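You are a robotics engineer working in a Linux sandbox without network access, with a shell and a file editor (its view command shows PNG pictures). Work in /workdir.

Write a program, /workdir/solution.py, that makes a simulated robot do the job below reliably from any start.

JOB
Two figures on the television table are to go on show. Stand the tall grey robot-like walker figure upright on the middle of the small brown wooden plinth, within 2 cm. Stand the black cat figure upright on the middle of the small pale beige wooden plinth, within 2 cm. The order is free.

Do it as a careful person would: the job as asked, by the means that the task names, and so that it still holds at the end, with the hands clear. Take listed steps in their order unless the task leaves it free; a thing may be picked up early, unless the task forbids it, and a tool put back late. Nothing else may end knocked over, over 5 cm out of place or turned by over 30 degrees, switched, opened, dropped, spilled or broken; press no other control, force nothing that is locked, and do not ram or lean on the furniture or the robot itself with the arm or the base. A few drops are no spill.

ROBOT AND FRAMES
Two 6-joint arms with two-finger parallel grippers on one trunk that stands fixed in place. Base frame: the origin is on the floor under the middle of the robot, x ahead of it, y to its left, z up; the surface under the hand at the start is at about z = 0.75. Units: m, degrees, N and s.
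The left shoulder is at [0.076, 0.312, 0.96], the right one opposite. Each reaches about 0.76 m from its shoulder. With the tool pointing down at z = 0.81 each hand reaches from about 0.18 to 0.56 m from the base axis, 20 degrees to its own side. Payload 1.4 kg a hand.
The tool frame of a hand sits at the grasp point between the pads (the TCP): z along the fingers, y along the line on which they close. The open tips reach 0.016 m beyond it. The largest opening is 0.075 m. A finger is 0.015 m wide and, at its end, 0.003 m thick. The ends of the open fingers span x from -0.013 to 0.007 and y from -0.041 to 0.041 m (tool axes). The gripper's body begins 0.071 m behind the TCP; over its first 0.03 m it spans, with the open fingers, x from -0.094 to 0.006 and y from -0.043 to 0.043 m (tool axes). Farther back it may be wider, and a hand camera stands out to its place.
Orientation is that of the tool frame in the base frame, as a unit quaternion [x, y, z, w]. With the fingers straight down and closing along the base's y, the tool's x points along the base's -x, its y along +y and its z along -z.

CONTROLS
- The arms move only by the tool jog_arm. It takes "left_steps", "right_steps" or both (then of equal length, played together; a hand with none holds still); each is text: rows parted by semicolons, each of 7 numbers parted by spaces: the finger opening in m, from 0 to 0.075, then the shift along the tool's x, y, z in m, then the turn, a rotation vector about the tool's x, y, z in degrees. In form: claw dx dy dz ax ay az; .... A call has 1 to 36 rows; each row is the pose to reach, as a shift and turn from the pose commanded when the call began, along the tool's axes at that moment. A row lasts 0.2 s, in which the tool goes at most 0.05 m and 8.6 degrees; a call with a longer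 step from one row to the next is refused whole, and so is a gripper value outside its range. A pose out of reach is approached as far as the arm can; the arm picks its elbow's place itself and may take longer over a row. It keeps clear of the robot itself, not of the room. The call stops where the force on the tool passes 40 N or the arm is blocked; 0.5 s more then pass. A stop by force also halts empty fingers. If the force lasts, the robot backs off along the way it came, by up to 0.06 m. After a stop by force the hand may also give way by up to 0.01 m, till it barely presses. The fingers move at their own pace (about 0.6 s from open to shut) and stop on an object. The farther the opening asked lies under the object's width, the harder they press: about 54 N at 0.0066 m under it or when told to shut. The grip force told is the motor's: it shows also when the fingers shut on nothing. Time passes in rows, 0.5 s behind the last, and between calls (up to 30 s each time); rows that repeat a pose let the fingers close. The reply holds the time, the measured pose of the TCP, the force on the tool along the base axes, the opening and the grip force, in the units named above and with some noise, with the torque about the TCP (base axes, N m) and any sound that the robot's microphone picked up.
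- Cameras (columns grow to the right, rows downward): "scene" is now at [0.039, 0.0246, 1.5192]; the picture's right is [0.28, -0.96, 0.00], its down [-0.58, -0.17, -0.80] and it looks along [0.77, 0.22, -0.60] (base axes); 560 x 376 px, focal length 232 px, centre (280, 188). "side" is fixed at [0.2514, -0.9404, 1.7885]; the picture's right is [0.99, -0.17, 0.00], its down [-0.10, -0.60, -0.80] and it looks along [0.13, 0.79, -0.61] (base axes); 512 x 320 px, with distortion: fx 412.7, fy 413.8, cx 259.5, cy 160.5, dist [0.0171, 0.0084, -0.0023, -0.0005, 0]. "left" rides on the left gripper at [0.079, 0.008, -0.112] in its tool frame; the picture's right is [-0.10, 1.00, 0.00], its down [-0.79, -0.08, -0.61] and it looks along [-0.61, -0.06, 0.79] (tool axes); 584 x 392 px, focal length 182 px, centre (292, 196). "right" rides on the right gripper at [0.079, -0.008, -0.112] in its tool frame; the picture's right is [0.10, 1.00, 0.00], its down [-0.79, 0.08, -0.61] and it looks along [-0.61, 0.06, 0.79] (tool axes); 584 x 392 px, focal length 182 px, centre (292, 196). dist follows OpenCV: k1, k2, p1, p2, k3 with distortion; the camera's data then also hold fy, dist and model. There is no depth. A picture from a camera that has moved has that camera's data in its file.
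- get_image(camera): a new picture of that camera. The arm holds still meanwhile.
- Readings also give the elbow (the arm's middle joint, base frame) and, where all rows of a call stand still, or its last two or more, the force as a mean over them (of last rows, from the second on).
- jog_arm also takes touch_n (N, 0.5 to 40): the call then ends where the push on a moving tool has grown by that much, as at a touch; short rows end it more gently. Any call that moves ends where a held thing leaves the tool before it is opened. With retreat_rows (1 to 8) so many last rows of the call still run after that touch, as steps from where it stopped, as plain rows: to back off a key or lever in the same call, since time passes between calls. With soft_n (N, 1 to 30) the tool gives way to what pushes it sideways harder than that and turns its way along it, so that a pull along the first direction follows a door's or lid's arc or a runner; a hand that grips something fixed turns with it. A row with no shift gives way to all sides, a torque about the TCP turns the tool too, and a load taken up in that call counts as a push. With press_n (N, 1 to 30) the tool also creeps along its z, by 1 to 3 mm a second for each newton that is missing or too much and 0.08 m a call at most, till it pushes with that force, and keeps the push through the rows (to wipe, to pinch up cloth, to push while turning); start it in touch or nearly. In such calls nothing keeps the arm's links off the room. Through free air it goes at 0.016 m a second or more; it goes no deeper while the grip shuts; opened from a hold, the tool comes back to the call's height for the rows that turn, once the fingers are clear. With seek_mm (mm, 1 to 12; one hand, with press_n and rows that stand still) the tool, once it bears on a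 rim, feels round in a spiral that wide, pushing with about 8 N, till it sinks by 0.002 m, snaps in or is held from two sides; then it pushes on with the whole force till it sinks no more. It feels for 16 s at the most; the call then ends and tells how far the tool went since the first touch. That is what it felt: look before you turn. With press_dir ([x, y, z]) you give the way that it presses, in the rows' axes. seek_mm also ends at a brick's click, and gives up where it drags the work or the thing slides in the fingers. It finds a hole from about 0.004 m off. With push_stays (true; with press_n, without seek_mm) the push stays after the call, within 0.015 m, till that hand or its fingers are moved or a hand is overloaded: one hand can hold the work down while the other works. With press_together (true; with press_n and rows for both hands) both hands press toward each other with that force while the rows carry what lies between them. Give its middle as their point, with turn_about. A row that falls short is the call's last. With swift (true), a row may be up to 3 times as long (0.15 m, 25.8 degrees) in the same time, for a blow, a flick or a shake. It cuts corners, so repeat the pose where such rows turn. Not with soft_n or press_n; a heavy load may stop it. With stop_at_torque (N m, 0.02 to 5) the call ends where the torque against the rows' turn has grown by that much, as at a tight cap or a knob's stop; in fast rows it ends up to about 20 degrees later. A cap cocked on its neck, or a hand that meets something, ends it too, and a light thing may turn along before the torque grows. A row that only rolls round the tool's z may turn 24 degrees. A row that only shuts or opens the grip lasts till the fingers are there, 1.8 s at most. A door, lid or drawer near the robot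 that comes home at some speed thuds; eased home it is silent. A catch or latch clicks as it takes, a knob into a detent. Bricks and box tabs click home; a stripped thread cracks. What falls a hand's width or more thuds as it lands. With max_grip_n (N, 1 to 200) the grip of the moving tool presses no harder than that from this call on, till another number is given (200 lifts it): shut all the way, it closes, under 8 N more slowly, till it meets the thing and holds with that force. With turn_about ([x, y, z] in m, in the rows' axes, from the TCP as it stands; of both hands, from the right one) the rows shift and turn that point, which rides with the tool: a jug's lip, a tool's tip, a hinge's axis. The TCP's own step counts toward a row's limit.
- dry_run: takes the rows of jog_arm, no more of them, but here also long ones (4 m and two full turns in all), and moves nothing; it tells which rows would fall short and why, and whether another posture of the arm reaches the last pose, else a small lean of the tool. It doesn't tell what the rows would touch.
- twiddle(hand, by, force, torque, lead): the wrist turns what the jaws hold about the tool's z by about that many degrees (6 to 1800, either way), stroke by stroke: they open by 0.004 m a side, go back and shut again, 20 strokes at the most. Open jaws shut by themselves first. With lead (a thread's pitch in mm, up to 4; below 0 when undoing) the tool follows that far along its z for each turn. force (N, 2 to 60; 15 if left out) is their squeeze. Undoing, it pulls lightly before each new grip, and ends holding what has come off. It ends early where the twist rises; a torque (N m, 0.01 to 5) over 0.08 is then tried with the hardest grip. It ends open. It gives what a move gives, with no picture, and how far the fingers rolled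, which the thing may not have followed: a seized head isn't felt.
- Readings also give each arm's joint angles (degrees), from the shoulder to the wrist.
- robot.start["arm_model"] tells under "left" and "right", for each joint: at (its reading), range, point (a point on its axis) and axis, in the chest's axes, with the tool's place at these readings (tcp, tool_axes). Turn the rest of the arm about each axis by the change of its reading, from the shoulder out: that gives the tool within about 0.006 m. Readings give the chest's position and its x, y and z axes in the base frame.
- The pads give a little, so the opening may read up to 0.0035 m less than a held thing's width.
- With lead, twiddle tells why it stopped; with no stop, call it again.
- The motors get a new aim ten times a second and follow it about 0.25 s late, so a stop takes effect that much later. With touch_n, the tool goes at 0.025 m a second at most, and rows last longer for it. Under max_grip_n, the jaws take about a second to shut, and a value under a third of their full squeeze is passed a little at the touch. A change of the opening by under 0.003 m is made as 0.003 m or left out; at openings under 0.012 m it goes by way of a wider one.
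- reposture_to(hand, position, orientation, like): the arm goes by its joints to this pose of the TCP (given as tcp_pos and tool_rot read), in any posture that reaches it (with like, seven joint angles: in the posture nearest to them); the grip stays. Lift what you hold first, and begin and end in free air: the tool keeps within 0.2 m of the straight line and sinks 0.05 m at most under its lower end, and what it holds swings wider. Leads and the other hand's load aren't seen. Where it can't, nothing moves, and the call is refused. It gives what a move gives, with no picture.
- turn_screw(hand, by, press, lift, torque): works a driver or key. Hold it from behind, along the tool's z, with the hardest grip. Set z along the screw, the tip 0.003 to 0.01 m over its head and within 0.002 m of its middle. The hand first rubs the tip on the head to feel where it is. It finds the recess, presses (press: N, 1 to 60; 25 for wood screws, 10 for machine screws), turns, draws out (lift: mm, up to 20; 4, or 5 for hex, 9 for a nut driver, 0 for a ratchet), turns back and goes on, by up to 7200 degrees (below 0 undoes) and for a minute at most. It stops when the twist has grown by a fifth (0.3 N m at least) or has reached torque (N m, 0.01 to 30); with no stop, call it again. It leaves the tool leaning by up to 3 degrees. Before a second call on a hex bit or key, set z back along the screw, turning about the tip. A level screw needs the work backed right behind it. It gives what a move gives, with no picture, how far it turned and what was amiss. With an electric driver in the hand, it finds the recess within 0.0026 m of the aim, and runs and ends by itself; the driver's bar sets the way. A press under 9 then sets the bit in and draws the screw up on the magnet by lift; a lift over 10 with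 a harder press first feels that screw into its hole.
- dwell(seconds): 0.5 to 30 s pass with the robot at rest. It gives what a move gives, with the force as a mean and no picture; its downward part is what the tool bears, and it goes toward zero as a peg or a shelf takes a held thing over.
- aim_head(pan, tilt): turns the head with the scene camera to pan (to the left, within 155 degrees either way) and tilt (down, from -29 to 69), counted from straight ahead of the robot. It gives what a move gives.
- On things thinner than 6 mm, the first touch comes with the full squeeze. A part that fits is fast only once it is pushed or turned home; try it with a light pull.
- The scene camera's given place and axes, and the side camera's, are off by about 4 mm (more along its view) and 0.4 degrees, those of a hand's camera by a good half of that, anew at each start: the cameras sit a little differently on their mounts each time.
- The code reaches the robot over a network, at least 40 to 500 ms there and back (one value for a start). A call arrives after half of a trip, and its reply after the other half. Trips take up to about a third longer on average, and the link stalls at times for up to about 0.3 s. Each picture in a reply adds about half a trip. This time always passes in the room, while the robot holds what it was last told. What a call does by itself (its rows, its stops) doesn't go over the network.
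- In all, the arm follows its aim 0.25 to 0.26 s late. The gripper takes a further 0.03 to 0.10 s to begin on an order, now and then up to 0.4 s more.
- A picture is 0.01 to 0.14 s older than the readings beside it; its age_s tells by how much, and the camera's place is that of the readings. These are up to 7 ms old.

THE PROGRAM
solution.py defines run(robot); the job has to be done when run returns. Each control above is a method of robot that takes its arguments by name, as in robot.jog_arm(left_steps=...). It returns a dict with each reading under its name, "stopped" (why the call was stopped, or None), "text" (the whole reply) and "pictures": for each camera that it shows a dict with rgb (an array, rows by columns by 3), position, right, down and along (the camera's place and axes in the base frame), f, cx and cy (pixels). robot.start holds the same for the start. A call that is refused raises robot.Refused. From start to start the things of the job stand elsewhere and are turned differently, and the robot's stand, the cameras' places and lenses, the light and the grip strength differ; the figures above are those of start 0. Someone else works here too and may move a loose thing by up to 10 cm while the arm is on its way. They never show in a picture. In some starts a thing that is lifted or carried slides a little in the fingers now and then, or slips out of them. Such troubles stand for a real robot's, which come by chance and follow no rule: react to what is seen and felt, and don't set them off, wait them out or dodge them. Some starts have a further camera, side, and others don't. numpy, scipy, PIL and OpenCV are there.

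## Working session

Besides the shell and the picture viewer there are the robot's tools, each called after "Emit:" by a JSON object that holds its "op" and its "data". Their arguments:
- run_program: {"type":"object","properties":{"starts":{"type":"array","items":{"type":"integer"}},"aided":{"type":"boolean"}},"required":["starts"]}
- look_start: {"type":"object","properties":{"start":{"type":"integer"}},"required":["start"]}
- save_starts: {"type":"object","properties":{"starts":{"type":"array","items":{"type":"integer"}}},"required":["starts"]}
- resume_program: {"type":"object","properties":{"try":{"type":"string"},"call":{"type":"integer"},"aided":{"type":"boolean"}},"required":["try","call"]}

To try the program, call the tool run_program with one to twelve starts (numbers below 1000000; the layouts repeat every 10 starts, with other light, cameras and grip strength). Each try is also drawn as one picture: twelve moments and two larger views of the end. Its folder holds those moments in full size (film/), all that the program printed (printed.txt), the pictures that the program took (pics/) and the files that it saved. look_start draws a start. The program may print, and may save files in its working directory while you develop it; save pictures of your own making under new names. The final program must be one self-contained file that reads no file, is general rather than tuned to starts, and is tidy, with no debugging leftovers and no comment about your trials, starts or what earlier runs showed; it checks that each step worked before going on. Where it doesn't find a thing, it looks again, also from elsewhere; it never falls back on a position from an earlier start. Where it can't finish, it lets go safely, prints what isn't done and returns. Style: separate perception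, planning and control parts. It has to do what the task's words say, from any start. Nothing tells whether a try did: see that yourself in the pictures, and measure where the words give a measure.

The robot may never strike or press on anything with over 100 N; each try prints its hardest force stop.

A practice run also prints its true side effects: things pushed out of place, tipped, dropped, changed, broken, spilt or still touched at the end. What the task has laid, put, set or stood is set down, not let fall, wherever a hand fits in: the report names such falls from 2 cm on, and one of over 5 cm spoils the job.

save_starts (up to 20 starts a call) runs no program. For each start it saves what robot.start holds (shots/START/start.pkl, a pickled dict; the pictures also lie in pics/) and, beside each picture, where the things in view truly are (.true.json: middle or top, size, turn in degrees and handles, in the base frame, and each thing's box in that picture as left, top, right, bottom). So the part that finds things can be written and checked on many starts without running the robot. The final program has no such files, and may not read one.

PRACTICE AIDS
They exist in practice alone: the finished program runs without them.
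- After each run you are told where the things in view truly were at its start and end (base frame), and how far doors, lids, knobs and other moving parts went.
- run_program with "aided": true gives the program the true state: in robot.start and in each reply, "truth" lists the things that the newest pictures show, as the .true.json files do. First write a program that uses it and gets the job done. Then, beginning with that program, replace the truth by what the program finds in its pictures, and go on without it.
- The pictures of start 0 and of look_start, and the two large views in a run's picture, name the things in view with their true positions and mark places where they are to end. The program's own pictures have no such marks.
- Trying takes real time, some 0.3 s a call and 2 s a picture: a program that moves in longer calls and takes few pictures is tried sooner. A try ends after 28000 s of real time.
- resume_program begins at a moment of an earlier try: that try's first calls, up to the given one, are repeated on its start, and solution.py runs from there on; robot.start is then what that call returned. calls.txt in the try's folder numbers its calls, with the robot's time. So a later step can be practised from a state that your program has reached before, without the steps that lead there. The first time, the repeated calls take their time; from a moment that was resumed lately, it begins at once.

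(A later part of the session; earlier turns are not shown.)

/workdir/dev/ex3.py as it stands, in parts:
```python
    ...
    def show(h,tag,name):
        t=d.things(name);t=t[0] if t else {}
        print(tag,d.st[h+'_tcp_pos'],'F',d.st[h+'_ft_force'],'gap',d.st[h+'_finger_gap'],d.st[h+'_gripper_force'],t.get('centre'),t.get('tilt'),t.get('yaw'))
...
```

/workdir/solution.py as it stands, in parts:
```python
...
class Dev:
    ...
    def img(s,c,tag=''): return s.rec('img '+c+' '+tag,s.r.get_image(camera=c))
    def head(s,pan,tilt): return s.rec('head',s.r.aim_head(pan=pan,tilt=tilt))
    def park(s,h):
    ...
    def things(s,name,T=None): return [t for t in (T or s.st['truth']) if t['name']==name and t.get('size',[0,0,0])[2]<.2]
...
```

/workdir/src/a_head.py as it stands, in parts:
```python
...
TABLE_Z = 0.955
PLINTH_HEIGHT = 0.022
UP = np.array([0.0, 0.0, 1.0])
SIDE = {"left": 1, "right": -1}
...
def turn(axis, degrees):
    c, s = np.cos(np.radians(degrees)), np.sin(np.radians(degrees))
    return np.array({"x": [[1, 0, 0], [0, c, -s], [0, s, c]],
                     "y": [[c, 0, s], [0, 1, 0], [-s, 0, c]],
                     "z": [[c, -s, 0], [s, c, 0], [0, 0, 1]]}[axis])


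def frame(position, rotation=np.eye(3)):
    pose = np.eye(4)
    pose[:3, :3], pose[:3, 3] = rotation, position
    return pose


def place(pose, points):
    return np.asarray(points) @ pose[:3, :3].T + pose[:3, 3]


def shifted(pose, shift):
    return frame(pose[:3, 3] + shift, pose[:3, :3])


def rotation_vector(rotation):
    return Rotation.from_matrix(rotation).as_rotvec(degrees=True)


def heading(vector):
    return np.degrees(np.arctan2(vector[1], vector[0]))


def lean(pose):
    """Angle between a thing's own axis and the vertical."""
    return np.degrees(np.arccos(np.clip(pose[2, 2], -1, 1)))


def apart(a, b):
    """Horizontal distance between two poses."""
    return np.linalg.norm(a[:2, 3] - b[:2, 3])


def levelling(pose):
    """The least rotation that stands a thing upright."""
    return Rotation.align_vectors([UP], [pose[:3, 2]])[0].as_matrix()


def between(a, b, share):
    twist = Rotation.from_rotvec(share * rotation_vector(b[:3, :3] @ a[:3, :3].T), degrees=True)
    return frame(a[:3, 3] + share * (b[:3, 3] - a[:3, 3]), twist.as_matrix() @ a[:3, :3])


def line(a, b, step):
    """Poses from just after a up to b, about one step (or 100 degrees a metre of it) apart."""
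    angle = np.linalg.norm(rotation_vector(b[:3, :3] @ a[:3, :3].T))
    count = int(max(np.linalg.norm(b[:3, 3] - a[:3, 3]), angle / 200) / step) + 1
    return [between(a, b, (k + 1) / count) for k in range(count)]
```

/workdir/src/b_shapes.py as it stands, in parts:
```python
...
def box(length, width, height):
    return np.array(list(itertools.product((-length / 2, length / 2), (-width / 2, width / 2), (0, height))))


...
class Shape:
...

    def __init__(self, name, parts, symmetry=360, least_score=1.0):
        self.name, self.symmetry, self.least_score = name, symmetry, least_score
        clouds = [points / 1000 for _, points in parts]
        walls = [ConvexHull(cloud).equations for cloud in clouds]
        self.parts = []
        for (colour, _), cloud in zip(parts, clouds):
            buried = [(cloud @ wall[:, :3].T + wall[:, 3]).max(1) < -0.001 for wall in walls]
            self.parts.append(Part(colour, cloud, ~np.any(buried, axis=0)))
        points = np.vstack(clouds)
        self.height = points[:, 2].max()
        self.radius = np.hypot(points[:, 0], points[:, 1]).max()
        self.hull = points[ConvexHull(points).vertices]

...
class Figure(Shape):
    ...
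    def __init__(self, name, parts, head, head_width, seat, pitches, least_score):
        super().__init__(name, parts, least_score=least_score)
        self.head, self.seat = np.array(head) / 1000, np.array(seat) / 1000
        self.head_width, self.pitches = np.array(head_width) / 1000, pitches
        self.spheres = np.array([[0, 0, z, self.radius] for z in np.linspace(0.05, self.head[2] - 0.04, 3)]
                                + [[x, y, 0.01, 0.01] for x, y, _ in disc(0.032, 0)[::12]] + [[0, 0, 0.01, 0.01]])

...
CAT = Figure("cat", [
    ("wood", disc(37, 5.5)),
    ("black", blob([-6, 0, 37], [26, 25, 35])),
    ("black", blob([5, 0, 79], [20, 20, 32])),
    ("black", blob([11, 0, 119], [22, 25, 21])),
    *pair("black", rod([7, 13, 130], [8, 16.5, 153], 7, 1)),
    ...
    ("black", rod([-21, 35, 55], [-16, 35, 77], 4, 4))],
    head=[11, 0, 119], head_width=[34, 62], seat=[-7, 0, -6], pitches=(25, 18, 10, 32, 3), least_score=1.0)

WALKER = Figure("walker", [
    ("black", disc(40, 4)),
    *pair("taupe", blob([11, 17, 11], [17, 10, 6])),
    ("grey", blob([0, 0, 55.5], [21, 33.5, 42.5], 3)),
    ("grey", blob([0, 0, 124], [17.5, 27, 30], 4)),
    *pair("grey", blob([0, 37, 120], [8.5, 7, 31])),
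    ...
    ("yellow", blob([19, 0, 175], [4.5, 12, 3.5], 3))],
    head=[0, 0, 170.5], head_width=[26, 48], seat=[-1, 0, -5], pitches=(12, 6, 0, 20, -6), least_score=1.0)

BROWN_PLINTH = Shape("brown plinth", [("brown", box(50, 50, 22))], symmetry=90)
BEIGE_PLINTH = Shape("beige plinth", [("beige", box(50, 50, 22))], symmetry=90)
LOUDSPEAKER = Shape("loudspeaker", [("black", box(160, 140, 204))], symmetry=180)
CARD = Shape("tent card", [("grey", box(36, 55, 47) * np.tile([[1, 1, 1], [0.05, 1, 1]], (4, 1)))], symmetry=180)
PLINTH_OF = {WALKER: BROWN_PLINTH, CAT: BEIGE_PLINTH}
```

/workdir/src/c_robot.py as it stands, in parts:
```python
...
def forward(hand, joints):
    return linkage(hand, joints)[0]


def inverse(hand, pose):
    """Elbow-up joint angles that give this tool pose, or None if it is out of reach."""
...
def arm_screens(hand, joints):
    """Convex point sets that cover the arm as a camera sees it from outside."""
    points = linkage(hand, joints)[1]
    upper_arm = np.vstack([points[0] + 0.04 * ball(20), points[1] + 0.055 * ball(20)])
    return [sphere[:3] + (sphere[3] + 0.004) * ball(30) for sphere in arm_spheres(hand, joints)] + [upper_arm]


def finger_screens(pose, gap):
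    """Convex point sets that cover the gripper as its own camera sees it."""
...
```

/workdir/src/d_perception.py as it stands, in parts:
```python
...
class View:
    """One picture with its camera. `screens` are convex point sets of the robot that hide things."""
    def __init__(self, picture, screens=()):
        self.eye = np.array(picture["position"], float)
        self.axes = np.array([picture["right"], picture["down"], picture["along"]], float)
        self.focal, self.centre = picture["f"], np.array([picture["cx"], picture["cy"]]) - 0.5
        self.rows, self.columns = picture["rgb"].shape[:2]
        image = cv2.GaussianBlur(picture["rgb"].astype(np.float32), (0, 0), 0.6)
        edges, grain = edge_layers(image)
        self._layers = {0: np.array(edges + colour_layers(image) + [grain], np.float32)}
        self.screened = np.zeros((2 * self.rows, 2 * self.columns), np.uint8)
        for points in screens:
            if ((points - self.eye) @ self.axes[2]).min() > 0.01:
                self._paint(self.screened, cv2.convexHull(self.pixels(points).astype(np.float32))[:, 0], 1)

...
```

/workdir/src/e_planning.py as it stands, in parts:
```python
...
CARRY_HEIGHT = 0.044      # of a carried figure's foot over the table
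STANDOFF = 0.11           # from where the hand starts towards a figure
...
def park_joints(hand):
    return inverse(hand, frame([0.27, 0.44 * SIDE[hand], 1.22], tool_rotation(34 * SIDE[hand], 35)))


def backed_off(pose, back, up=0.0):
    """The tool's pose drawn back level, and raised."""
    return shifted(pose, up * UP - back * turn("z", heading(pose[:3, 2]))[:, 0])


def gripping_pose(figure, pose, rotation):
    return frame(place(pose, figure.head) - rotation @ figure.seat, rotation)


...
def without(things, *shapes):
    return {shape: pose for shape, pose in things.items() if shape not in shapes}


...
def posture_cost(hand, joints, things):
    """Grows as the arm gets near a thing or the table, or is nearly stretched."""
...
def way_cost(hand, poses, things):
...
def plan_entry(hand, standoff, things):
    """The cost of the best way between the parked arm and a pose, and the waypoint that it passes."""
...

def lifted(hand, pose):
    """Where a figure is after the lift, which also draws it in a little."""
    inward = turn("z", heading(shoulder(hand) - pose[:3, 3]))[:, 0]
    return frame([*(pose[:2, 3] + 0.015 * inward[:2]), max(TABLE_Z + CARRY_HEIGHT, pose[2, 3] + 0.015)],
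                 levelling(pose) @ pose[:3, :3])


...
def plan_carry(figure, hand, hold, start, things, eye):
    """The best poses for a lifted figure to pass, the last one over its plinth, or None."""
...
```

View /workdir/v/a.png

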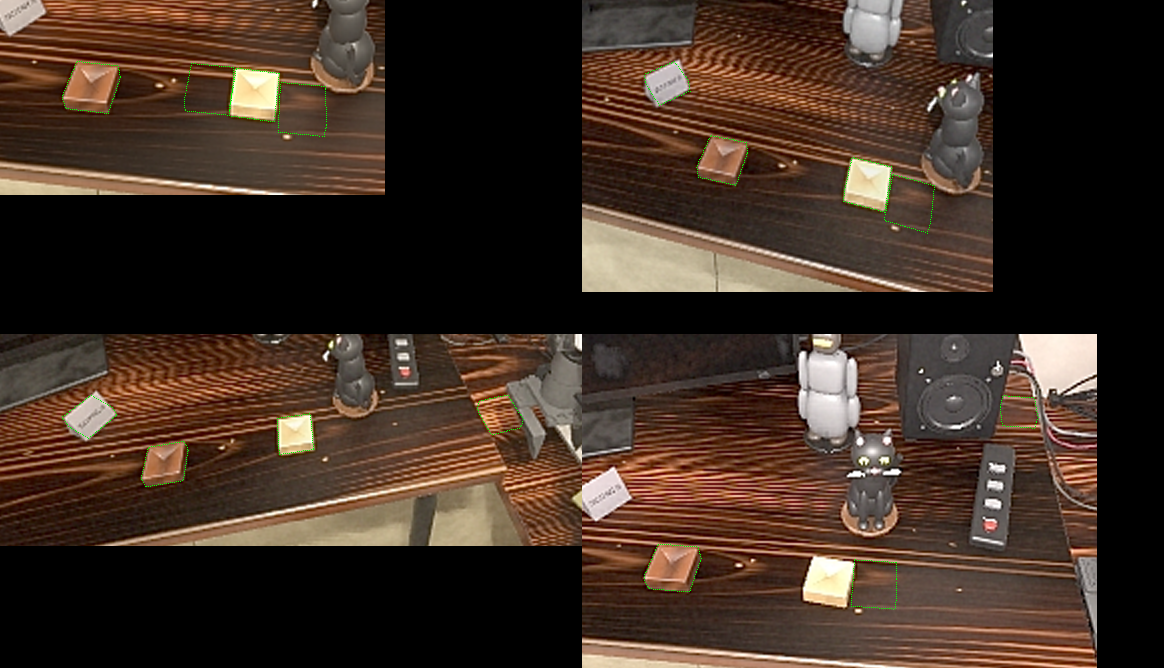

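```bash
cd /workdir; tail -5 runs/009_start4/printed.txt; tail -22 runs/009_start4/solution.py | head -14; cd dev; python3 ev2.py | grep -v "^ik\|^  "
```

```text
           ~~~~~~~~~~~~^^
Refused: row 1 steps farther than a row can; nothing moved
        p0,R0=fk(h,qc)
        t=';'.join('0.075 '+' '.join(f'{v:.6f}' for v in np.r_[R0.T@(p-p0),Ro.from_matrix(R0.T@R).as_rotvec(degrees=True)]) for p,R in [fk(h,q) for q in qs])
        d.rec('jog',robot.jog_arm(left_steps=t));qc=np.array(qs[-1]);note(tag)
    def note(tag):
        qm=ik(h,*d.pose(h))
        out.append((tag,qc.copy(),d.q(h),qm,d.st[h+'_ft_force'],d.st['time_s']))
    for p,az,pitch in(([.66,.17,1.21],-12,0),([.42,.2,1.2],-15,10)):
        R=tool_rot(az,pitch)
        d.joint(h,np.array(p)-[.03,0,0],R)
        d.rec('go',robot.reposture_to(hand=h,position=p,orientation=list(Ro.from_matrix(R).as_quat())))
        qc=ik(h,np.array(p),R);q0=qc.copy();note('rep')
        d.rec('dw',robot.dwell(seconds=2));note('dwell')
        v=np.array([1,-1,-1,-1,1,1.])
        for a in (1,2,3,4,5,4,3,2,1,0,-1,0,1,2):
0 cat left cost 2.09 grip 0.09 carry 2.00 az 0 pitch 25 [21. 18. 86. 10. 90. -0.] via [0.502 0.094] 1.4s
0 walker left cost 0.70 grip 0.45 carry 0.25 az -12 pitch 6 [10. 35. 65. -4. 74. -2.] via [0.548 0.224] 1.5s
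1 cat right cost 2.00 grip 0.00 carry 2.00 az 0 pitch 25 [20. 17. 88. 10. 90.  0.] via [ 0.472 -0.119] 0.5s
1 walker left cost 2.42 grip 1.64 carry 0.79 az 0 pitch -6 [ 29.  54.  43. -13.  90.  -0.] via [0.548 0.026] 0.7s
2 cat left cost 1.81 grip 0.06 carry 1.75 az 0 pitch 25 [30. 27. 75. 14. 90. -0.] via [0.516 0.01 ] 1.5s
2 walker left cost 1.50 grip 1.21 carry 0.29 az -12 pitch 6 [19. 45. 48.  3. 75. -2.] via [0.548 0.125] 1.7s
3 cat right cost 1.75 grip 0.00 carry 1.75 az 0 pitch 25 [35. 22. 82. 11. 91.  0.] via [0.471 0.04 ] 0.7s
3 walker left cost 0.77 grip 0.51 carry 0.25 az 0 pitch 6 [18. 38. 60. -2. 90. -0.] via [0.548 0.175] 0.9s
4 walker left cost 1.07 grip 0.32 carry 0.75 az 0 pitch 0 [ 22.  41.  61. -12.  90.   0.] via [0.548 0.125] 0.7s
4 cat right cost 2.00 grip 0.00 carry 2.00 az 0 pitch 25 [ 27.   5. 103.   7.  91.   0.] via [ 0.455 -0.039] 1.1s
5 cat left cost 1.75 grip 0.00 carry 1.75 az 0 pitch 25 [29. 23. 80. 12. 89. -1.] via [0.502 0.011] 1.0s
5 walker left cost 1.42 grip 0.67 carry 0.75 az -12 pitch 0 [ 18.  42.  59. -11.  74.   0.] via [0.548 0.125] 1.2s
6 walker left cost 3.57 grip 2.74 carry 0.83 az -24 pitch -6 [ 18.  54.  43. -14.  59.   4.] via [0.554 0.107] 0.6s
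6 cat right cost 1.45 grip 0.45 carry 1.00 az 0 pitch 32 [25. 24. 74. 25. 91.  1.] via [ 0.497 -0.031] 0.9s
7 cat right cost 1.26 grip 0.01 carry 1.25 az 0 pitch 25 [23.  9. 98.  8. 89. -1.] via [ 0.471 -0.11 ] 0.6s
7 walker left cost 2.42 grip 1.64 carry 0.79 az 0 pitch -6 [ 29.  54.  43. -13.  90.  -0.] via [0.548 0.026] 0.7s
8 cat right cost 2.05 grip 0.05 carry 2.00 az 0 pitch 25 [22. 18. 87. 10. 91.  0.] via [ 0.482 -0.112] 0.6s
8 walker left cost 2.42 grip 1.64 carry 0.79 az 0 pitch -6 [ 29.  54.  43. -13.  90.  -0.] via [0.548 0.026] 0.7s
9 walker left cost 0.82 grip 0.32 carry 0.50 az 0 pitch 0 [ 22.  41.  61. -12.  90.   0.] via [0.548 0.125] 0.5s
9 cat right cost 1.75 grip 0.00 carry 1.75 az 0 pitch 25 [20. 26. 76. 13. 89. -1.] via [ 0.511 -0.04 ] 0.7s
```

```bash
cd /workdir; python3 - <<'E'
import re
p='src/a_head.py';s=open(p).read()
s=s.replace('''"""Poses from just after a up to b, about one step (or 100 degrees a metre of it) apart."""''','''"""Poses from just after a up to b, at most one step apart, where 2 degrees count as 0.01 m."""''')
open(p,'w').write(s)

p='src/b_shapes.py';s=open(p).read()
s=s.replace('pitches=(25, 18, 10, 32, 3), least_score=1.0','pitches=(25, 18, 10, 32, 3), least_score=1.1')
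s=s.replace('pitches=(12, 6, 0, 20, -6), least_score=1.0','pitches=(12, 6, 0, 20, -6), least_score=1.35')
s=s.replace('''[("brown", box(50, 50, 22))], symmetry=90)''','''[("brown", box(50, 50, 22))], 1.7, symmetry=90)''')
s=s.replace('''[("beige", box(50, 50, 22))], symmetry=90)''','''[("beige", box(50, 50, 22))], 1.8, symmetry=90)''')
s=s.replace('''[("black", box(160, 140, 204))], symmetry=180)''','''[("black", box(160, 140, 204))], 1.4, symmetry=180)''')
s=s.replace('''(4, 1)))], symmetry=180)''','''(4, 1)))], 2.2, symmetry=180)''')
s=s.replace('def __init__(self, name, parts, symmetry=360, least_score=1.0):','def __init__(self, name, parts, least_score, symmetry=360):')
s=s.replace('super().__init__(name, parts, least_score=least_score)','super().__init__(name, parts, least_score)')
open(p,'w').write(s)

p='src/d_perception.py';s=open(p).read()
s=s.replace('''        image = cv2.GaussianBlur(picture["rgb"].astype(np.float32), (0, 0), 0.6)
''','''        image = picture["rgb"].astype(np.float32)
        if "dist" in picture:
            lens, ideal = (np.array([[self.focal, 0, self.centre[0]], [0, fy, self.centre[1]], [0, 0, 1]])
                           for fy in (picture["fy"], self.focal))
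            image = cv2.undistort(image, lens, np.array(picture["dist"]), None, ideal)
        image = cv2.GaussianBlur(image, (0, 0), 0.6)
''')
s=s.rstrip()+'''


def find(view, shape, area, others):
    """The pose of a thing that stands free on the table within the area, or None."""
    for seen in search(view, shape, area, TABLE_Z, others):
        free = all(apart(seen.pose, pose) > 0.04 or pose[2, 3] > TABLE_Z + 0.015 for pose in others.values())
        if seen.score > shape.least_score and seen.shown > 0.3 and free:
            return seen.pose
    return None


def find_again(view, shape, pose, others):
    """The pose of a thing that stood at `pose`: that one while it is hidden, None if it is gone."""
    seen = fit(view, shape, pose, [0.004, 0.004, 0, 0, 0, 0], (1, 0), others, spin=5, draws=200)
    hidden_now = seen is None or seen.shown < 0.6
    if not hidden_now and seen.score > shape.least_score:
        return seen.pose
    x, y = pose[:2, 3]
    found = find(view, shape, (x - 0.12, x + 0.12, y - 0.12, y + 0.12), others)
    if hidden_now and (found is None or apart(found, pose) < 0.012):
        return pose
    return found


'''
open(p,'w').write(s)
E
cat > src/f_control.py <<'E'
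# ======================================================================================
# Control: the link to the robot, and arms that close the loop round their soft joints
# ======================================================================================

DEAD_BAND = np.array([0.2, 0.45, 0.3, 0.35, 0.3, 0.22])  # by which each joint trails its command
MOST_ROWS = 36


class Setback(Exception):
    """A step did not work out."""


class Link:
    """The robot and its latest readings."""

    def __init__(self, robot):
        self.robot, self.readings = robot, dict(robot.start)

    def call(self, control, **arguments):
        try:
            reply = getattr(self.robot, control)(**arguments)
        except self.robot.Refused as refusal:
            raise Setback(f"{control} was refused: {refusal}") from None
        self.readings.update(reply)
        return reply

    def picture(self, camera):
        return self.call("get_image", camera=camera)["pictures"][camera]


class Arm:
    """One arm. Rows count from the commanded pose, so that is kept track of, as the joints' `aim`."""

    def __init__(self, link, hand):
        self.link, self.hand, self.opening = link, hand, OPEN
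        self.aim, self.slack = self.joints, np.zeros(6)

    def _read(self, name):
        return self.link.readings[f"{self.hand}_{name}"]

    @property
    def pose(self):
        return frame(self._read("tcp_pos"), Rotation.from_quat(self._read("tool_rot")).as_matrix())

    @property
    def joints(self):
        solved = inverse(self.hand, self.pose)
        return np.delete(self._read("joint angles"), 2) if solved is None else solved

    @property
    def gap(self):
        return self._read("finger_gap")

    @property
    def parked(self):
        return np.abs(self.joints - park_joints(self.hand)).max() < 5

    def _send(self, aims):
        for first in range(0, len(aims), MOST_ROWS):
            batch, origin = aims[first:first + MOST_ROWS], np.linalg.inv(forward(self.hand, self.aim))
            steps = [origin @ forward(self.hand, aim) for aim in batch]
            rows = [[self.opening, *step[:3, 3], *rotation_vector(step[:3, :3])] for step in steps]
            text = ";".join(" ".join(f"{value:.5f}" for value in row) for row in rows)
            reply = self.link.call("jog_arm", **{f"{self.hand}_steps": text})
            self.aim = batch[-1]
            if reply["stopped"] or any("out of reach" in key for key in reply):
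                self.aim, self.slack = self.joints, np.zeros(6)
                raise Setback(f"the {self.hand} arm stopped: {reply['stopped'] or 'out of reach'}")

    def _follow(self, path):
        """Pass these joint angles, with each joint commanded ahead by as much as it trails."""
        last = self.joints
        sag, aims = self.aim - last - self.slack, []
        for joints in path:
            moving = np.abs(joints - last) > 0.08
            self.slack = np.where(moving, np.sign(joints - last) * DEAD_BAND, self.slack)
            last = np.where(moving, joints, last)
            aims.append(np.clip(joints + sag + self.slack, LOWEST - 0.7, HIGHEST + 0.7))
        self._send(aims)

    def _solve(self, poses):
        path = [inverse(self.hand, pose) for pose in poses]
        if any(joints is None for joints in path):
            raise Setback(f"the {self.hand} arm can't reach there")
        return path

    def swing(self, goal):
        """Go through free air, with all joints turning evenly."""
        poses = [forward(self.hand, joints) for joints in np.linspace(self.joints, goal, 30)]
        count = max(len(line(a, b, 0.001)) for a, b in zip(poses, poses[1:]))
        self._follow(np.linspace(self.joints, goal, count + 1)[1:])

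    def go(self, goal, within=0.002, step=0.012):
        """Go straight to a pose, in legs between which the sag is made up for, and settle there."""
        for waypoint in line(self.pose, goal, 0.06):
            self._follow(self._solve(line(self.pose, waypoint, step)))
        for _ in range(4):
            if np.linalg.norm(self.pose[:3, 3] - goal[:3, 3]) < within:
                break
            self._follow(self._solve(line(self.pose, goal, step)))

    def lower(self, least, most):
        """Go down till what is held stands on something. Tells how far, or None if it never did."""
        start = self.pose
        self.go(shifted(start, -least * UP), within=0.003, step=0.005)
        start, first_height = self.pose, start[2, 3]
        behind = 0
        while first_height - self.pose[2, 3] < most:
            height = self.pose[2, 3]
            self._follow(self._solve([frame([*start[:2, 3], height - 0.003], start[:3, :3])]))
            behind = max(0, behind + 0.002 - (height - self.pose[2, 3]))
            if behind > 0.0045:
                return first_height - self.pose[2, 3]
        return None

    def set_fingers(self, opening):
        self.opening = opening
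        self._send([self.aim] * 3)

    def park(self):
        """Swing aside, and there let the commanded pose be known exactly again."""
        joints = park_joints(self.hand)
        self.swing(joints)
        pose = forward(self.hand, joints)
        self.link.call("reposture_to", hand=self.hand, position=pose[:3, 3].tolist(),
                       orientation=Rotation.from_matrix(pose[:3, :3]).as_quat().tolist(),
                       like=np.insert(joints, 2, 0).tolist())
        self.aim, self.slack = joints, np.zeros(6)


E
cat > src/g_task.py <<'E'
# ======================================================================================
# The task
# ======================================================================================

WORK_AREA = (0.3, 0.8, -0.4, 0.55)
LOOSE_THINGS = (CAT, WALKER, BEIGE_PLINTH, BROWN_PLINTH)
OBSTACLES = {LOUDSPEAKER: (0.55, 0.95, -0.45, 0.45), CARD: WORK_AREA}
HEAD_POSE = {"pan": 8, "tilt": 45}
MOVED = 0.012       # a shift that calls for a new plan
WELL_PLACED = 0.012  # from the middle of the plinth
ROUNDS = 10


class Lookout:
    """Keeps track of where the things are."""

    def __init__(self, link, arms):
        self.link, self.arms, self.things, self.eye = link, arms, {}, None

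    def scene(self):
        screens = [points for arm in self.arms.values() for points in arm_screens(arm.hand, arm.joints)]
        view = View(self.link.picture("scene"), screens)
        self.eye = view.eye
        return view

    def survey(self):
        """Find everything anew, but for the figures that still stand on their plinths."""
        self.link.call("aim_head", **HEAD_POSE)
        view, before, self.things = self.scene(), self.things, {}
        for figure, plinth in PLINTH_OF.items():
            if figure in before and stands_on_plinth(figure, before):
                seen = fit(view, figure, before[figure], [0.005, 0.005, 0, 0, 0, 0], (1, 0), before, spin=5)
                if seen and seen.score > figure.least_score and apart(seen.pose, before[plinth]) < 0.025:
                    self.things.update({figure: seen.pose, plinth: before[plinth]})
        for shape, area in {**dict.fromkeys(LOOSE_THINGS, WORK_AREA), **OBSTACLES}.items():
            pose = self.things[shape] if shape in self.things else find(view, shape, area, self.things)
            if pose is not None:
                self.things[shape] = pose

    def check(self, view, shapes):
        """Look again at these things. Tells whether any was moved."""
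        moved = False
        for shape in shapes:
            pose = find_again(view, shape, self.things[shape], without(self.things, shape))
            if pose is None:
                raise Setback(f"the {shape.name} is no longer where it was")
            moved |= apart(pose, self.things[shape]) > MOVED
            self.things[shape] = pose
        return moved

    def loose(self):
        """The things that stand free on the table."""
        covered = [PLINTH_OF[figure] for figure in PLINTH_OF if stands_on_plinth(figure, self.things)]
        return [shape for shape in LOOSE_THINGS if shape in self.things and shape not in covered
                and self.things[shape][2, 3] < TABLE_Z + 0.005]

    def from_hand(self, arm, figure, guess, shift, swing):
        """Where the hand's camera sees a figure, by the arm's own reckoning."""
        view = View(self.link.picture(arm.hand), finger_screens(arm.pose, arm.gap))
        for scale in (1, 2):
            seen = fit(view, figure, guess, scale * np.repeat([shift, swing], 3), (4, 2, 1, 0),
                       pivot=arm.pose[:3, 3], spin=8 * scale)
            if seen and seen.score > 0.7 * figure.least_score:
                return seen.pose
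        raise Setback(f"the {arm.hand} hand doesn't see the {figure.name}")


def stands_on_plinth(figure, things):
    plinth = PLINTH_OF[figure]
    return (figure in things and plinth in things and apart(things[figure], things[plinth]) < 0.03
            and abs(things[figure][2, 3] - TABLE_Z - PLINTH_HEIGHT) < 0.001)


class Transfer:
    """One figure's way from the table to its plinth."""

    def __init__(self, lookout, arm, figure):
        self.lookout, self.arm, self.figure, self.plinth = lookout, arm, figure, PLINTH_OF[figure]
        self.grasp = None  # the figure's pose in the hand
        self.bend = None   # the hand's true pose in the frame in which it is read

    @property
    def hold(self):
        return self.bend @ self.grasp

    @property
    def pose(self):
        return self.arm.pose @ self.hold

    def take(self, grip):
        """Come up to the figure's head in stages, steering by the hand's camera, and grip it."""
        arm, figure, lookout = self.arm, self.figure, self.lookout
        standoff = backed_off(grip, STANDOFF)
        arm.swing(inverse(arm.hand, plan_entry(arm.hand, standoff, lookout.things)[1]))
        self.expect_no_change()
        arm.go(standoff, within=0.005, step=0.02)
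        seen = lookout.things[figure]
        for back, shift, swing in ((0.055, 0.008, 4), (0, 0.005, 2)):
            self.expect_no_change()
            seen = lookout.from_hand(arm, figure, seen, shift, swing)
            arm.go(backed_off(aligned_grip(figure, arm.hand, seen, grip), back))
        for _ in range(3):
            seen = lookout.from_hand(arm, figure, seen, 0.004, 1.5)
            goal = gripping_pose(figure, seen, arm.pose[:3, :3])
            if np.linalg.norm(goal[:3, 3] - arm.pose[:3, 3]) < 0.004:
                break
            arm.go(goal)
        self.grasp = np.linalg.inv(arm.pose) @ seen
        self.bend = np.linalg.inv(arm.pose) @ lookout.things[figure] @ np.linalg.inv(self.grasp)
        arm.set_fingers(0)
        self.feel()

    def expect_no_change(self):
        if self.lookout.check(self.lookout.scene(), self.lookout.loose()):
            raise Setback("something was moved")

    def feel(self):
        if not self.figure.head_width[0] < self.arm.gap < self.figure.head_width[1]:
            raise Setback(f"the fingers don't hold the {self.figure.name}")

    def look(self):
        """See how the figure sits in the hand and where it is. Tells whether another thing was moved."""
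        arm, figure, lookout = self.arm, self.figure, self.lookout
        self.feel()
        self.grasp = np.linalg.inv(arm.pose) @ lookout.from_hand(arm, figure, arm.pose @ self.grasp, 0.003, 2)
        view = lookout.scene()
        seen = fit(view, figure, self.pose, [0.004, 0.004, 0.001, 2, 2, 0], (1, 0), lookout.things,
                   pivot=arm.pose[:3, 3], spin=3)
        if seen and seen.score > 0.8 * figure.least_score and seen.shown > 0.25:
            self.bend = np.linalg.inv(arm.pose) @ seen.pose @ np.linalg.inv(self.grasp)
        lookout.things[figure] = self.pose
        return lookout.check(view, [shape for shape in lookout.loose() if shape is not figure])

    def bring(self, goal, **manner):
        self.arm.go(goal @ np.linalg.inv(self.hold), **manner)
        self.feel()

    def lift(self):
        for _ in range(3):
            self.bring(lifted(self.arm.hand, self.pose), within=0.004, step=0.008)
            self.look()
            if self.pose[2, 3] > TABLE_Z + CARRY_HEIGHT - 0.01:
                return
        raise Setback(f"the {self.figure.name} doesn't come up")

    def carry(self):
        """Go to over the plinth, looking after each stage and planning anew if anything was moved."""
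        stops = []
        for _ in range(20):
            if not stops:
                start = frame([*self.pose[:2, 3], TABLE_Z + CARRY_HEIGHT], levelling(self.pose) @ self.pose[:3, :3])
                plan = plan_carry(self.figure, self.arm.hand, self.hold, start, self.lookout.things, self.lookout.eye)
                if plan is None:
                    raise Setback(f"there is no way to the {self.plinth.name}")
                stops = [pose for a, b in zip([start] + plan.stops, plan.stops) for pose in line(a, b, 0.09)]
            self.bring(stops.pop(0), within=0.004)
            if self.look():
                stops = []
            elif not stops:
                return
        raise Setback(f"the {self.figure.name} doesn't get to its plinth")

    def over_plinth(self, height):
        return frame(self.lookout.things[self.plinth][:3, 3] + (PLINTH_HEIGHT + height) * UP,
                     levelling(self.pose) @ self.pose[:3, :3])

    def set_down(self):
        """Centre the figure over the plinth and lower it till it stands. False if the plinth was moved."""
        for _ in range(3):
            for _ in range(3):
                if apart(self.pose, self.over_plinth(0)) < 0.003 and lean(self.pose) < 2:
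                    break
                self.bring(self.over_plinth(0.016), step=0.006)
                if self.look():
                    return False
            height = self.pose[2, 3] - TABLE_Z - PLINTH_HEIGHT
            went = self.arm.lower(max(0.002, height - 0.008), height + 0.013)
            self.feel()
            if went is not None:
                self.bend = np.linalg.inv(self.arm.pose) @ frame(
                    [*self.pose[:2, 3], TABLE_Z + PLINTH_HEIGHT], self.pose[:3, :3]) @ np.linalg.inv(self.grasp)
                self.look()
                if apart(self.pose, self.over_plinth(0)) < 0.007 and lean(self.pose) < 5:
                    return True
            self.bring(shifted(self.pose, 0.016 * UP), step=0.006)
            self.look()
        raise Setback(f"the {self.figure.name} doesn't come to stand on its plinth")

    def let_go(self):
        self.lookout.things[self.figure] = frame([*self.pose[:2, 3], TABLE_Z + PLINTH_HEIGHT],
                                                 levelling(self.pose) @ self.pose[:3, :3])
        self.arm.set_fingers(OPEN)

    def run(self, grip):
        self.take(grip)
        self.lift()
        for _ in range(3):
            self.carry()
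            if self.set_down():
                self.let_go()
                return
        raise Setback(f"the {self.plinth.name} keeps being moved")


def withdraw(arm, things):
    """Draw the open hand away from whatever is between its fingers, and park it."""
    if arm.parked:
        return
    for pose in plan_exit(arm.hand, arm.pose, things):
        arm.go(pose, within=0.01, step=0.02)
    arm.park()


def unfinished(things):
    return [figure for figure, plinth in PLINTH_OF.items()
            if not (stands_on_plinth(figure, things) and apart(things[figure], things[plinth]) < WELL_PLACED)]


def run(robot):
    link = Link(robot)
    arms = {hand: Arm(link, hand) for hand in SIDE}
    lookout = Lookout(link, arms)
    for arm in arms.values():
        if arm.pose[2, 3] < TABLE_Z + 0.04:
            arm.go(frame([arm.pose[0, 3] - 0.03, arm.pose[1, 3], TABLE_Z + 0.065], arm.pose[:3, :3]), 0.02, 0.03)
        arm.park()
    for _ in range(ROUNDS):
        lookout.survey()
        figures = [figure for figure in unfinished(lookout.things)
                   if figure in lookout.things and PLINTH_OF[figure] in lookout.things]
        grip = plan_next(figures, lookout.things, lookout.eye)
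        if grip is None:
            break
        arm = arms[grip.hand]
        try:
            Transfer(lookout, arm, grip.figure).run(grip.pose)
        except Setback as setback:
            print(f"Setback: {setback}.")
            if arm.opening < OPEN:
                if arm.gap > 0.01:
                    arm.lower(0.002, 0.08)
                arm.set_fingers(OPEN)
        withdraw(arm, lookout.things)
    for figure in unfinished(lookout.things):
        print(f"Not done: the {figure.name} isn't seen on the middle of the {PLINTH_OF[figure].name}.")
E
python3 - <<'E'
p='/workdir/src/e_planning.py';s=open(p).read()
s=s.replace('''def lifted(hand, pose):''','''def plan_exit(hand, pose, things):
    """Poses by which the open hand leaves a figure, up to one from which it can swing to its park."""
    near = [shape for shape, at in things.items() if apart(at, pose) < 0.06]
    ways = [backed_off(pose, back, up) for back, up in ((0.08, 0.03), (0.06, 0.06), (0.02, 0.09), (0, 0.05))]
    ways = [way for way in ways if inverse(hand, way) is not None]
    if not ways:
        return []
    clear = min(ways, key=lambda way: round(min(way_cost(hand, line(pose, way, 0.03), without(things, *near)), 99)))
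    entry = plan_entry(hand, clear, things)[1]
    return [clear] if entry is None else [clear, entry]


def aligned_grip(figure, hand, seen, grip):
    """The planned grip, set square to the figure as the hand sees it, as far as the arm's reach allows."""
    for share in (1, 0.5, 0):
        rotation = between(grip, frame(grip[:3, 3], levelling(seen).T @ grip[:3, :3]), share)[:3, :3]
        goal = gripping_pose(figure, seen, rotation)
        if posture_cost(hand, inverse(hand, goal), {}) < 1:
            break
    return goal


def lifted(hand, pose):''')
open(p,'w').write(s)
E
cat > dev/trace.py <<'E'


# ---------------------------------------------------------------- dev trace
import pickle, time, traceback
LOG, _T = [], {}
def _tp(t):
    if 'figure' in t['name']:
        R=turn('z',t['yaw']-90);off=[0,-.0025,0] if 'cat' in t['name'] else [0,0,0]
        return frame(np.array(t['centre'])+R@off-[0,0,t['size'][2]/2],R)
    return frame(np.array(t['centre'])-[0,0,t['size'][2]/2],turn('z',t['yaw']))
def _f(v,k=1000): return '['+' '.join('%.0f'%(x*k) for x in v)+']'
def _say(*a):
    print('#%d t%.0f'%(_T['n'],_T['link'].readings.get('time_s',0)),*a)
def _tr(shape,pose):
    nm={CAT:'cat figure',WALKER:'walker figure'}.get(shape,'plinth' if 'plinth' in shape.name else '')
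    c=[t for t in _T.get('truth',[]) if t['name']==nm and t['size'][2]<.2]
    if not c: return ''
    t=min(c,key=lambda t:apart(_tp(t),pose))
    return 'err %s tilt %s'%(_f(pose[:3,3]-_tp(t)[:3,3]),t.get('tilt'))
_call=Link.call
def _c(self,control,**a):
    _T['link']=self;_T['n']=_T.get('n',0)+1
    r=_call(self,control,**a)
    if r.get('truth') and (control!='get_image' or a['camera']=='scene'): _T['truth']=r['truth']
    LOG.append(dict(n=_T['n'],control=control,args=a,reply=r,state={k:v for k,v in self.readings.items() if k not in('pictures','truth','text','arm_model')},notes=[]))
    for k in r:
        if 'sound' in k or 'reach' in k: _say('  !',k,r[k])
    if r.get('stopped'): _say('  ! stopped',r['stopped'])
    return r
Link.call=_c
_fit=fit
def fit(view,shape,guess,doubt,blurs,others=None,**k):
    s=_fit(view,shape,guess,doubt,blurs,others,**k)
    if not _T.get('quiet'):
        LOG[-1]['notes'].append((shape.name,guess,s and tuple(s),{o.name:p for o,p in (others or {}).items()}))
        _say('   fit',LOG[-1]['args'].get('camera'),shape.name,s and 'score %.2f shown %.2f at %s d %s lean %.1f %s'%(s.score,s.shown,_f(s.pose[:3,3]),_f(s.pose[:3,3]-guess[:3,3]),lean(s.pose),_tr(shape,s.pose)))
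    return s
_search=search
def search(view,shape,area,*a,**k):
    _T['quiet']=1;r=_search(view,shape,area,*a,**k);_T['quiet']=0
    if r: LOG[-1]['notes'].append((shape.name,r[0].pose,tuple(r[0]),{}))
    _say('   search',shape.name,*['%.2f/%.2f %s y%.0f'%(s.score,s.shown,_f(s.pose[:2,3]),heading(s.pose[:3,0])) for s in r[:3]],r and _tr(shape,r[0].pose))
    return r
def _wrap(cls,name,show=None):
    f=getattr(cls,name)
    def g(self,*a,**k):
        n=_T.get('n',0)
        if not show and _T.get('link'): _say(cls.__name__+'.'+name)
        r=f(self,*a,**k)
        if show: _say(' ',name,'(%d calls)'%(_T['n']-n),show(self,r,*a))
        return r
    setattr(cls,name,g)
_wrap(Arm,'go',lambda s,r,g,*a:'%s at %s off %s %.1fdeg J3 %.0f lag %s F %s'%(s.hand,_f(s.pose[:3,3]),_f(s.pose[:3,3]-g[:3,3]),np.linalg.norm(rotation_vector(s.pose[:3,:3].T@g[:3,:3])),s.joints[2],_f(s.aim-s.joints,10),_f(s._read('ft_force'),1)))
_wrap(Arm,'lower',lambda s,r,*a:'%s -> %s at %s'%(_f(a[:2]),r,_f(s.pose[:3,3])))
_wrap(Arm,'set_fingers',lambda s,r,*a:'gap %.4f at %s'%(s.gap,_f(s.pose[:3,3])))
_wrap(Arm,'park',lambda s,r,*a:s.hand)
for _k,_v in list(vars(Transfer).items()):
    if _k in('take','lift','carry','set_down','let_go'): _wrap(Transfer,_k)
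_wrap(Transfer,'look',lambda s,r:'head in hand %s gap %.1f foot %s lean %.1f %s'%(_f(place(s.grasp,s.figure.head)),s.arm.gap*1000,_f(s.pose[:3,3]),lean(s.pose),_tr(s.figure,s.pose)))
_plan=plan_next
def plan_next(*a):
    g=_plan(*a)
    _say('PLAN',g and '%s %s cost %.1f pitch %.0f az %.0f'%(g.figure.name,g.hand,g.cost,np.degrees(np.arcsin(-g.pose[2,2])),heading(g.pose[:3,2])))
    return g
_run=run
def run(robot):
    import builtins,io,contextlib
    out=io.StringIO();t0=time.process_time()
    try:
        with contextlib.redirect_stdout(out): _run(robot)
    except BaseException: out.write(traceback.format_exc())
    pickle.dump(LOG,open('log.pkl','wb'));open('trace.txt','w').write(out.getvalue())
    print('\n'.join(l[:150] for l in out.getvalue().split('\n') if l and (l[0]!='#' or ' ! ' in l))[-900:],'| calls',_T['n'],'cpu %.0f'%(time.process_time()-t0))
E
cat > dev/build.sh <<'E'
cd /workdir; cat src/*.py > solution.py; [ "$1" = dev ] && cat dev/trace.py >> solution.py; python3 -c "import solution" && rm -rf __pycache__
E
sh dev/build.sh dev
```

```text
(no output)
```

Emit:
{"op": "run_program", "data": {"starts": [0,1], "aided": true}}

```text
start 0: the program ran to its end; ended at 8 s after 4 calls; force stops 0; side effects: none; picture: runs/011_start0/film.png
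truly, at the start (base frame, m): walker figure middle [0.69, 0.145, 1.049], turned -100.0 degrees; plinth middle [0.42, 0.3, 0.966], turned 0.0 degrees; cat figure middle [0.566, 0.108, 1.032], turned 70.0 degrees; plinth middle [0.453, 0.077, 0.966], turned -15.0 degrees; sticky note pad middle [0.325, -0.41, 0.753], turned -70.0 degrees; disc mailer middle [0.455, -0.49, 0.756], turned 2.0 degrees; sticky note pad middle [0.322, -0.52, 0.753], turned -115.0 degrees; remote control power key middle [0.514, -0.077, 0.976], slid to -0.0 (shut 0.0, open 0.003); remote control input key middle [0.551, -0.084, 0.976], slid to -0.0 (shut 0.0, open 0.003); remote control middle [0.585, -0.09, 0.963], turned 80.0 degrees; remote control louder key middle [0.585, -0.09, 0.976], slid to -0.0 (shut 0.0, open 0.003); tent card middle [0.525, 0.43, 0.978], turned -35.0 degrees; tent card middle [0.437, 0.69, 0.987], turned -35.0 degrees; remote control quieter key middle [0.619, -0.096, 0.976], slid to -0.0 (shut 0.0, open 0.003); audio mixer mic pan knob middle [0.408, -0.63, 0.791], turned to 135.0 degrees (shut 0.0, open 270.0); audio mixer mic bass knob middle [0.433, -0.63, 0.794], turned to 135.0 degrees (shut 0.0, open 270.0)
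truly, at the end (base frame, m): walker figure middle [0.69, 0.145, 1.049], turned -100.0 degrees; plinth middle [0.42, 0.3, 0.966], turned 0.0 degrees; cat figure middle [0.566, 0.108, 1.032], turned 70.0 degrees; plinth middle [0.453, 0.077, 0.966], turned -15.0 degrees; sticky note pad middle [0.325, -0.41, 0.753], turned -70.0 degrees; remote control power key middle [0.514, -0.077, 0.976], slid to -0.0 (shut 0.0, open 0.003); remote control input key middle [0.551, -0.084, 0.976], slid to -0.0 (shut 0.0, open 0.003); remote control louder key middle [0.585, -0.09, 0.976], slid to -0.0 (shut 0.0, open 0.003); remote control middle [0.585, -0.09, 0.963], turned 80.0 degrees; disc mailer middle [0.455, -0.49, 0.756], turned 2.0 degrees; sticky note pad middle [0.322, -0.52, 0.753], turned -115.0 degrees; remote control quieter key middle [0.619, -0.096, 0.976], slid to -0.0 (shut 0.0, open 0.003); tent card middle [0.525, 0.43, 0.978], turned -35.0 degrees; audio mixer mic pan knob middle [0.408, -0.63, 0.791], turned to 135.0 degrees (shut 0.0, open 270.0); audio mixer mic level knob middle [0.383, -0.63, 0.788], turned to 0.0 degrees (shut 0.0, open 270.0); audio mixer mic bass knob middle [0.433, -0.63, 0.794], turned to 135.0 degrees (shut 0.0, open 270.0)
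truly, parts that move: remote control power key slides from 0 (shut) to 3 (open) mm: -0 at the start, -0 to -0 on the way, -0 at the end; remote control input key slides from 0 (shut) to 3 (open) mm: -0 at the start, -0 to -0 on the way, -0 at the end; remote control louder key slides from 0 (shut) to 3 (open) mm: -0 at the start, -0 to -0 on the way, -0 at the end; remote control quieter key slides from 0 (shut) to 3 (open) mm: -0 at the start, -0 to -0 on the way, -0 at the end; audio mixer mic pan knob turns from 0 (shut) to 270 (open) degrees: 135 at the start, 135 to 135 on the way, 135 at the end; audio mixer mic bass knob turns from 0 (shut) to 270 (open) degrees: 135 at the start, 135 to 135 on the way, 135 at the end; audio mixer mic level knob turns from 0 (shut) to 270 (open) degrees: 0 at the start, 0 to 0 on the way, 0 at the end; audio mixer mic treble knob turns from 0 (shut) to 270 (open) degrees: 135 at the start, 135 to 135 on the way, 135 at the end
Traceback (most recent call last):
  File "solution.py", line 1187, in run
    with contextlib.redirect_stdout(out): _run(robot)
                                          ~~~~^^^^^^^
  File "solution.py", line 1097, in run
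    arm.go(frame([arm.pose[0, 3] - 0.03, arm.pose[1, 3], TABLE_Z + 0.065], arm.pose[:3, :3]), 0.02, 0.03)
    ~~~~~~^^^^^^^^^^^^^^^^^^^^^^^^^^^^^^^^^^^^^^^^^^^^^^^^^^^^^^^^^^^^^^^^^^^^^^^^^^^^^^^^^^^^^^^^^^^^^^^
  File "solution.py", line 1166, in g
    r=f(self,*a,**k)
  File "solution.py", line 838, in go
    self._follow(self._solve(line(self.pose, waypoint, step)))
                 ~~~~~~~~~~~^^^^^^^^^^^^^^^^^^^^^^^^^^^^^^^^^
  File "solution.py", line 826, in _solve
    raise Setback(f"the {self.hand} arm can't reach there")
<run_path>.Setback: the right arm can't reach there | calls 4 cpu 0

start 1: the program ran to its end; ended at 50 s after 34 calls; force stops 0; side effects: figure cat is still touched; picture: runs/011_start1/film.png
truly, at the start (base frame, m): walker figure middle [0.69, -0.055, 1.049], turned -100.0 degrees; plinth middle [0.42, 0.1, 0.966], turned 0.0 degrees; cat figure middle [0.562, -0.116, 1.032], turned 118.0 degrees; plinth middle [0.395, -0.114, 0.966], turned 17.0 degrees; tent card middle [0.525, 0.23, 0.978], turned -35.0 degrees; tent card middle [0.437, 0.49, 0.987], turned -35.0 degrees; sticky note pad middle [0.325, -0.61, 0.753], turned -70.0 degrees; remote control power key middle [0.514, -0.277, 0.976], slid to -0.0 (shut 0.0, open 0.003); walker figure middle [0.398, 0.649, 1.059], turned -70.0 degrees; remote control input key middle [0.551, -0.284, 0.976], slid to -0.0 (shut 0.0, open 0.003); remote control louder key middle [0.585, -0.29, 0.976], slid to -0.0 (shut 0.0, open 0.003); sticky note pad middle [0.322, -0.72, 0.753], turned -115.0 degrees; remote control middle [0.585, -0.29, 0.963], turned 80.0 degrees; remote control quieter key middle [0.619, -0.296, 0.976], slid to -0.0 (shut 0.0, open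 0.003); disc mailer middle [0.455, -0.69, 0.756], turned 2.0 degrees; television middle [0.643, 0.48, 1.266], turned -70.0 degrees
truly, at the end (base frame, m): walker figure middle [0.69, -0.055, 1.049], turned -100.0 degrees; plinth middle [0.42, 0.1, 0.966], turned 0.0 degrees; cat figure middle [0.398, -0.109, 1.077], turned 113.0 degrees; plinth middle [0.395, -0.114, 0.966], turned 17.0 degrees; remote control power key middle [0.514, -0.277, 0.976], slid to -0.0 (shut 0.0, open 0.003); remote control input key middle [0.551, -0.284, 0.976], slid to -0.0 (shut 0.0, open 0.003); remote control louder key middle [0.585, -0.29, 0.976], slid to -0.0 (shut 0.0, open 0.003); tent card middle [0.437, 0.49, 0.987], turned -35.0 degrees; remote control middle [0.585, -0.29, 0.963], turned 80.0 degrees; walker figure middle [0.398, 0.649, 1.059], turned -70.0 degrees; remote control quieter key middle [0.619, -0.296, 0.976], slid to -0.0 (shut 0.0, open 0.003); television speaker volume knob middle [0.692, -0.281, 1.09], turned to 135.0 degrees (shut 0.0, open 270.0); television middle [0.643, 0.48, 1.266], turned -70.0 degrees; tent card middle [0.525, 0.23, 0.978], turned -35.0 degrees; television speaker middle [0.775, -0.225, 1.057], turned -84.0 degrees
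truly, parts that move: remote control power key slides from 0 (shut) to 3 (open) mm: -0 at the start, -0 to -0 on the way, -0 at the end; remote control input key slides from 0 (shut) to 3 (open) mm: -0 at the start, -0 to -0 on the way, -0 at the end; remote control louder key slides from 0 (shut) to 3 (open) mm: -0 at the start, -0 to -0 on the way, -0 at the end; remote control quieter key slides from 0 (shut) to 3 (open) mm: -0 at the start, -0 to -0 on the way, -0 at the end; television speaker volume knob turns from 0 (shut) to 270 (open) degrees: 135 at the start, 135 to 135 on the way, 135 at the end
solution.py:509: RuntimeWarning: Mean of empty slice.
  template = view.template(shape, frame(positions.mean(0), turn("z", yaw)), samples=60, screens=False)
  ret = um.true_divide(
solution.py:372: RuntimeWarning: invalid value encountered in cast
  cv2.fillConvexPoly(labels, np.round((2 * outline + 0.5) * 16).astype(np.int32), label, shift=4)
^^^^^^^^^^^^^^^^^^^^^^^^^^^^^^^^^^^^^^^^^^^^^^^^^
  File "solution.py", line 916, in check
    pose = find_again(view, shape, self.things[shape], without(self.things, shape))
  File "solution.py", line 543, in find_again
    found = find(view, shape, (x - 0.12, x + 0.12, y - 0.12, y + 0.12), others)
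  File "solution.py", line 529, in find
    for seen in search(view, shape, area, TABLE_Z, others):
                ~~~~~~^^^^^^^^^^^^^^^^^^^^^^^^^^^^^^^^^^^^
  File "solution.py", line 1157, in search
    _T['quiet']=1;r=_search(view,shape,area,*a,**k);_T['quiet']=0
                    ~~~~~~~^^^^^^^^^^^^^^^^^^^^^^^^
  File "solution.py", line 509, in search
    template = view.template(shape, frame(positions.mean(0), turn("z", yaw)), samples=60, screens=False)
  File "solution.py", line 413, in template
    way = np.arange(0, lengths.sum(), spacing)
ValueError: arange: cannot compute length | calls 34 cpu 8
```

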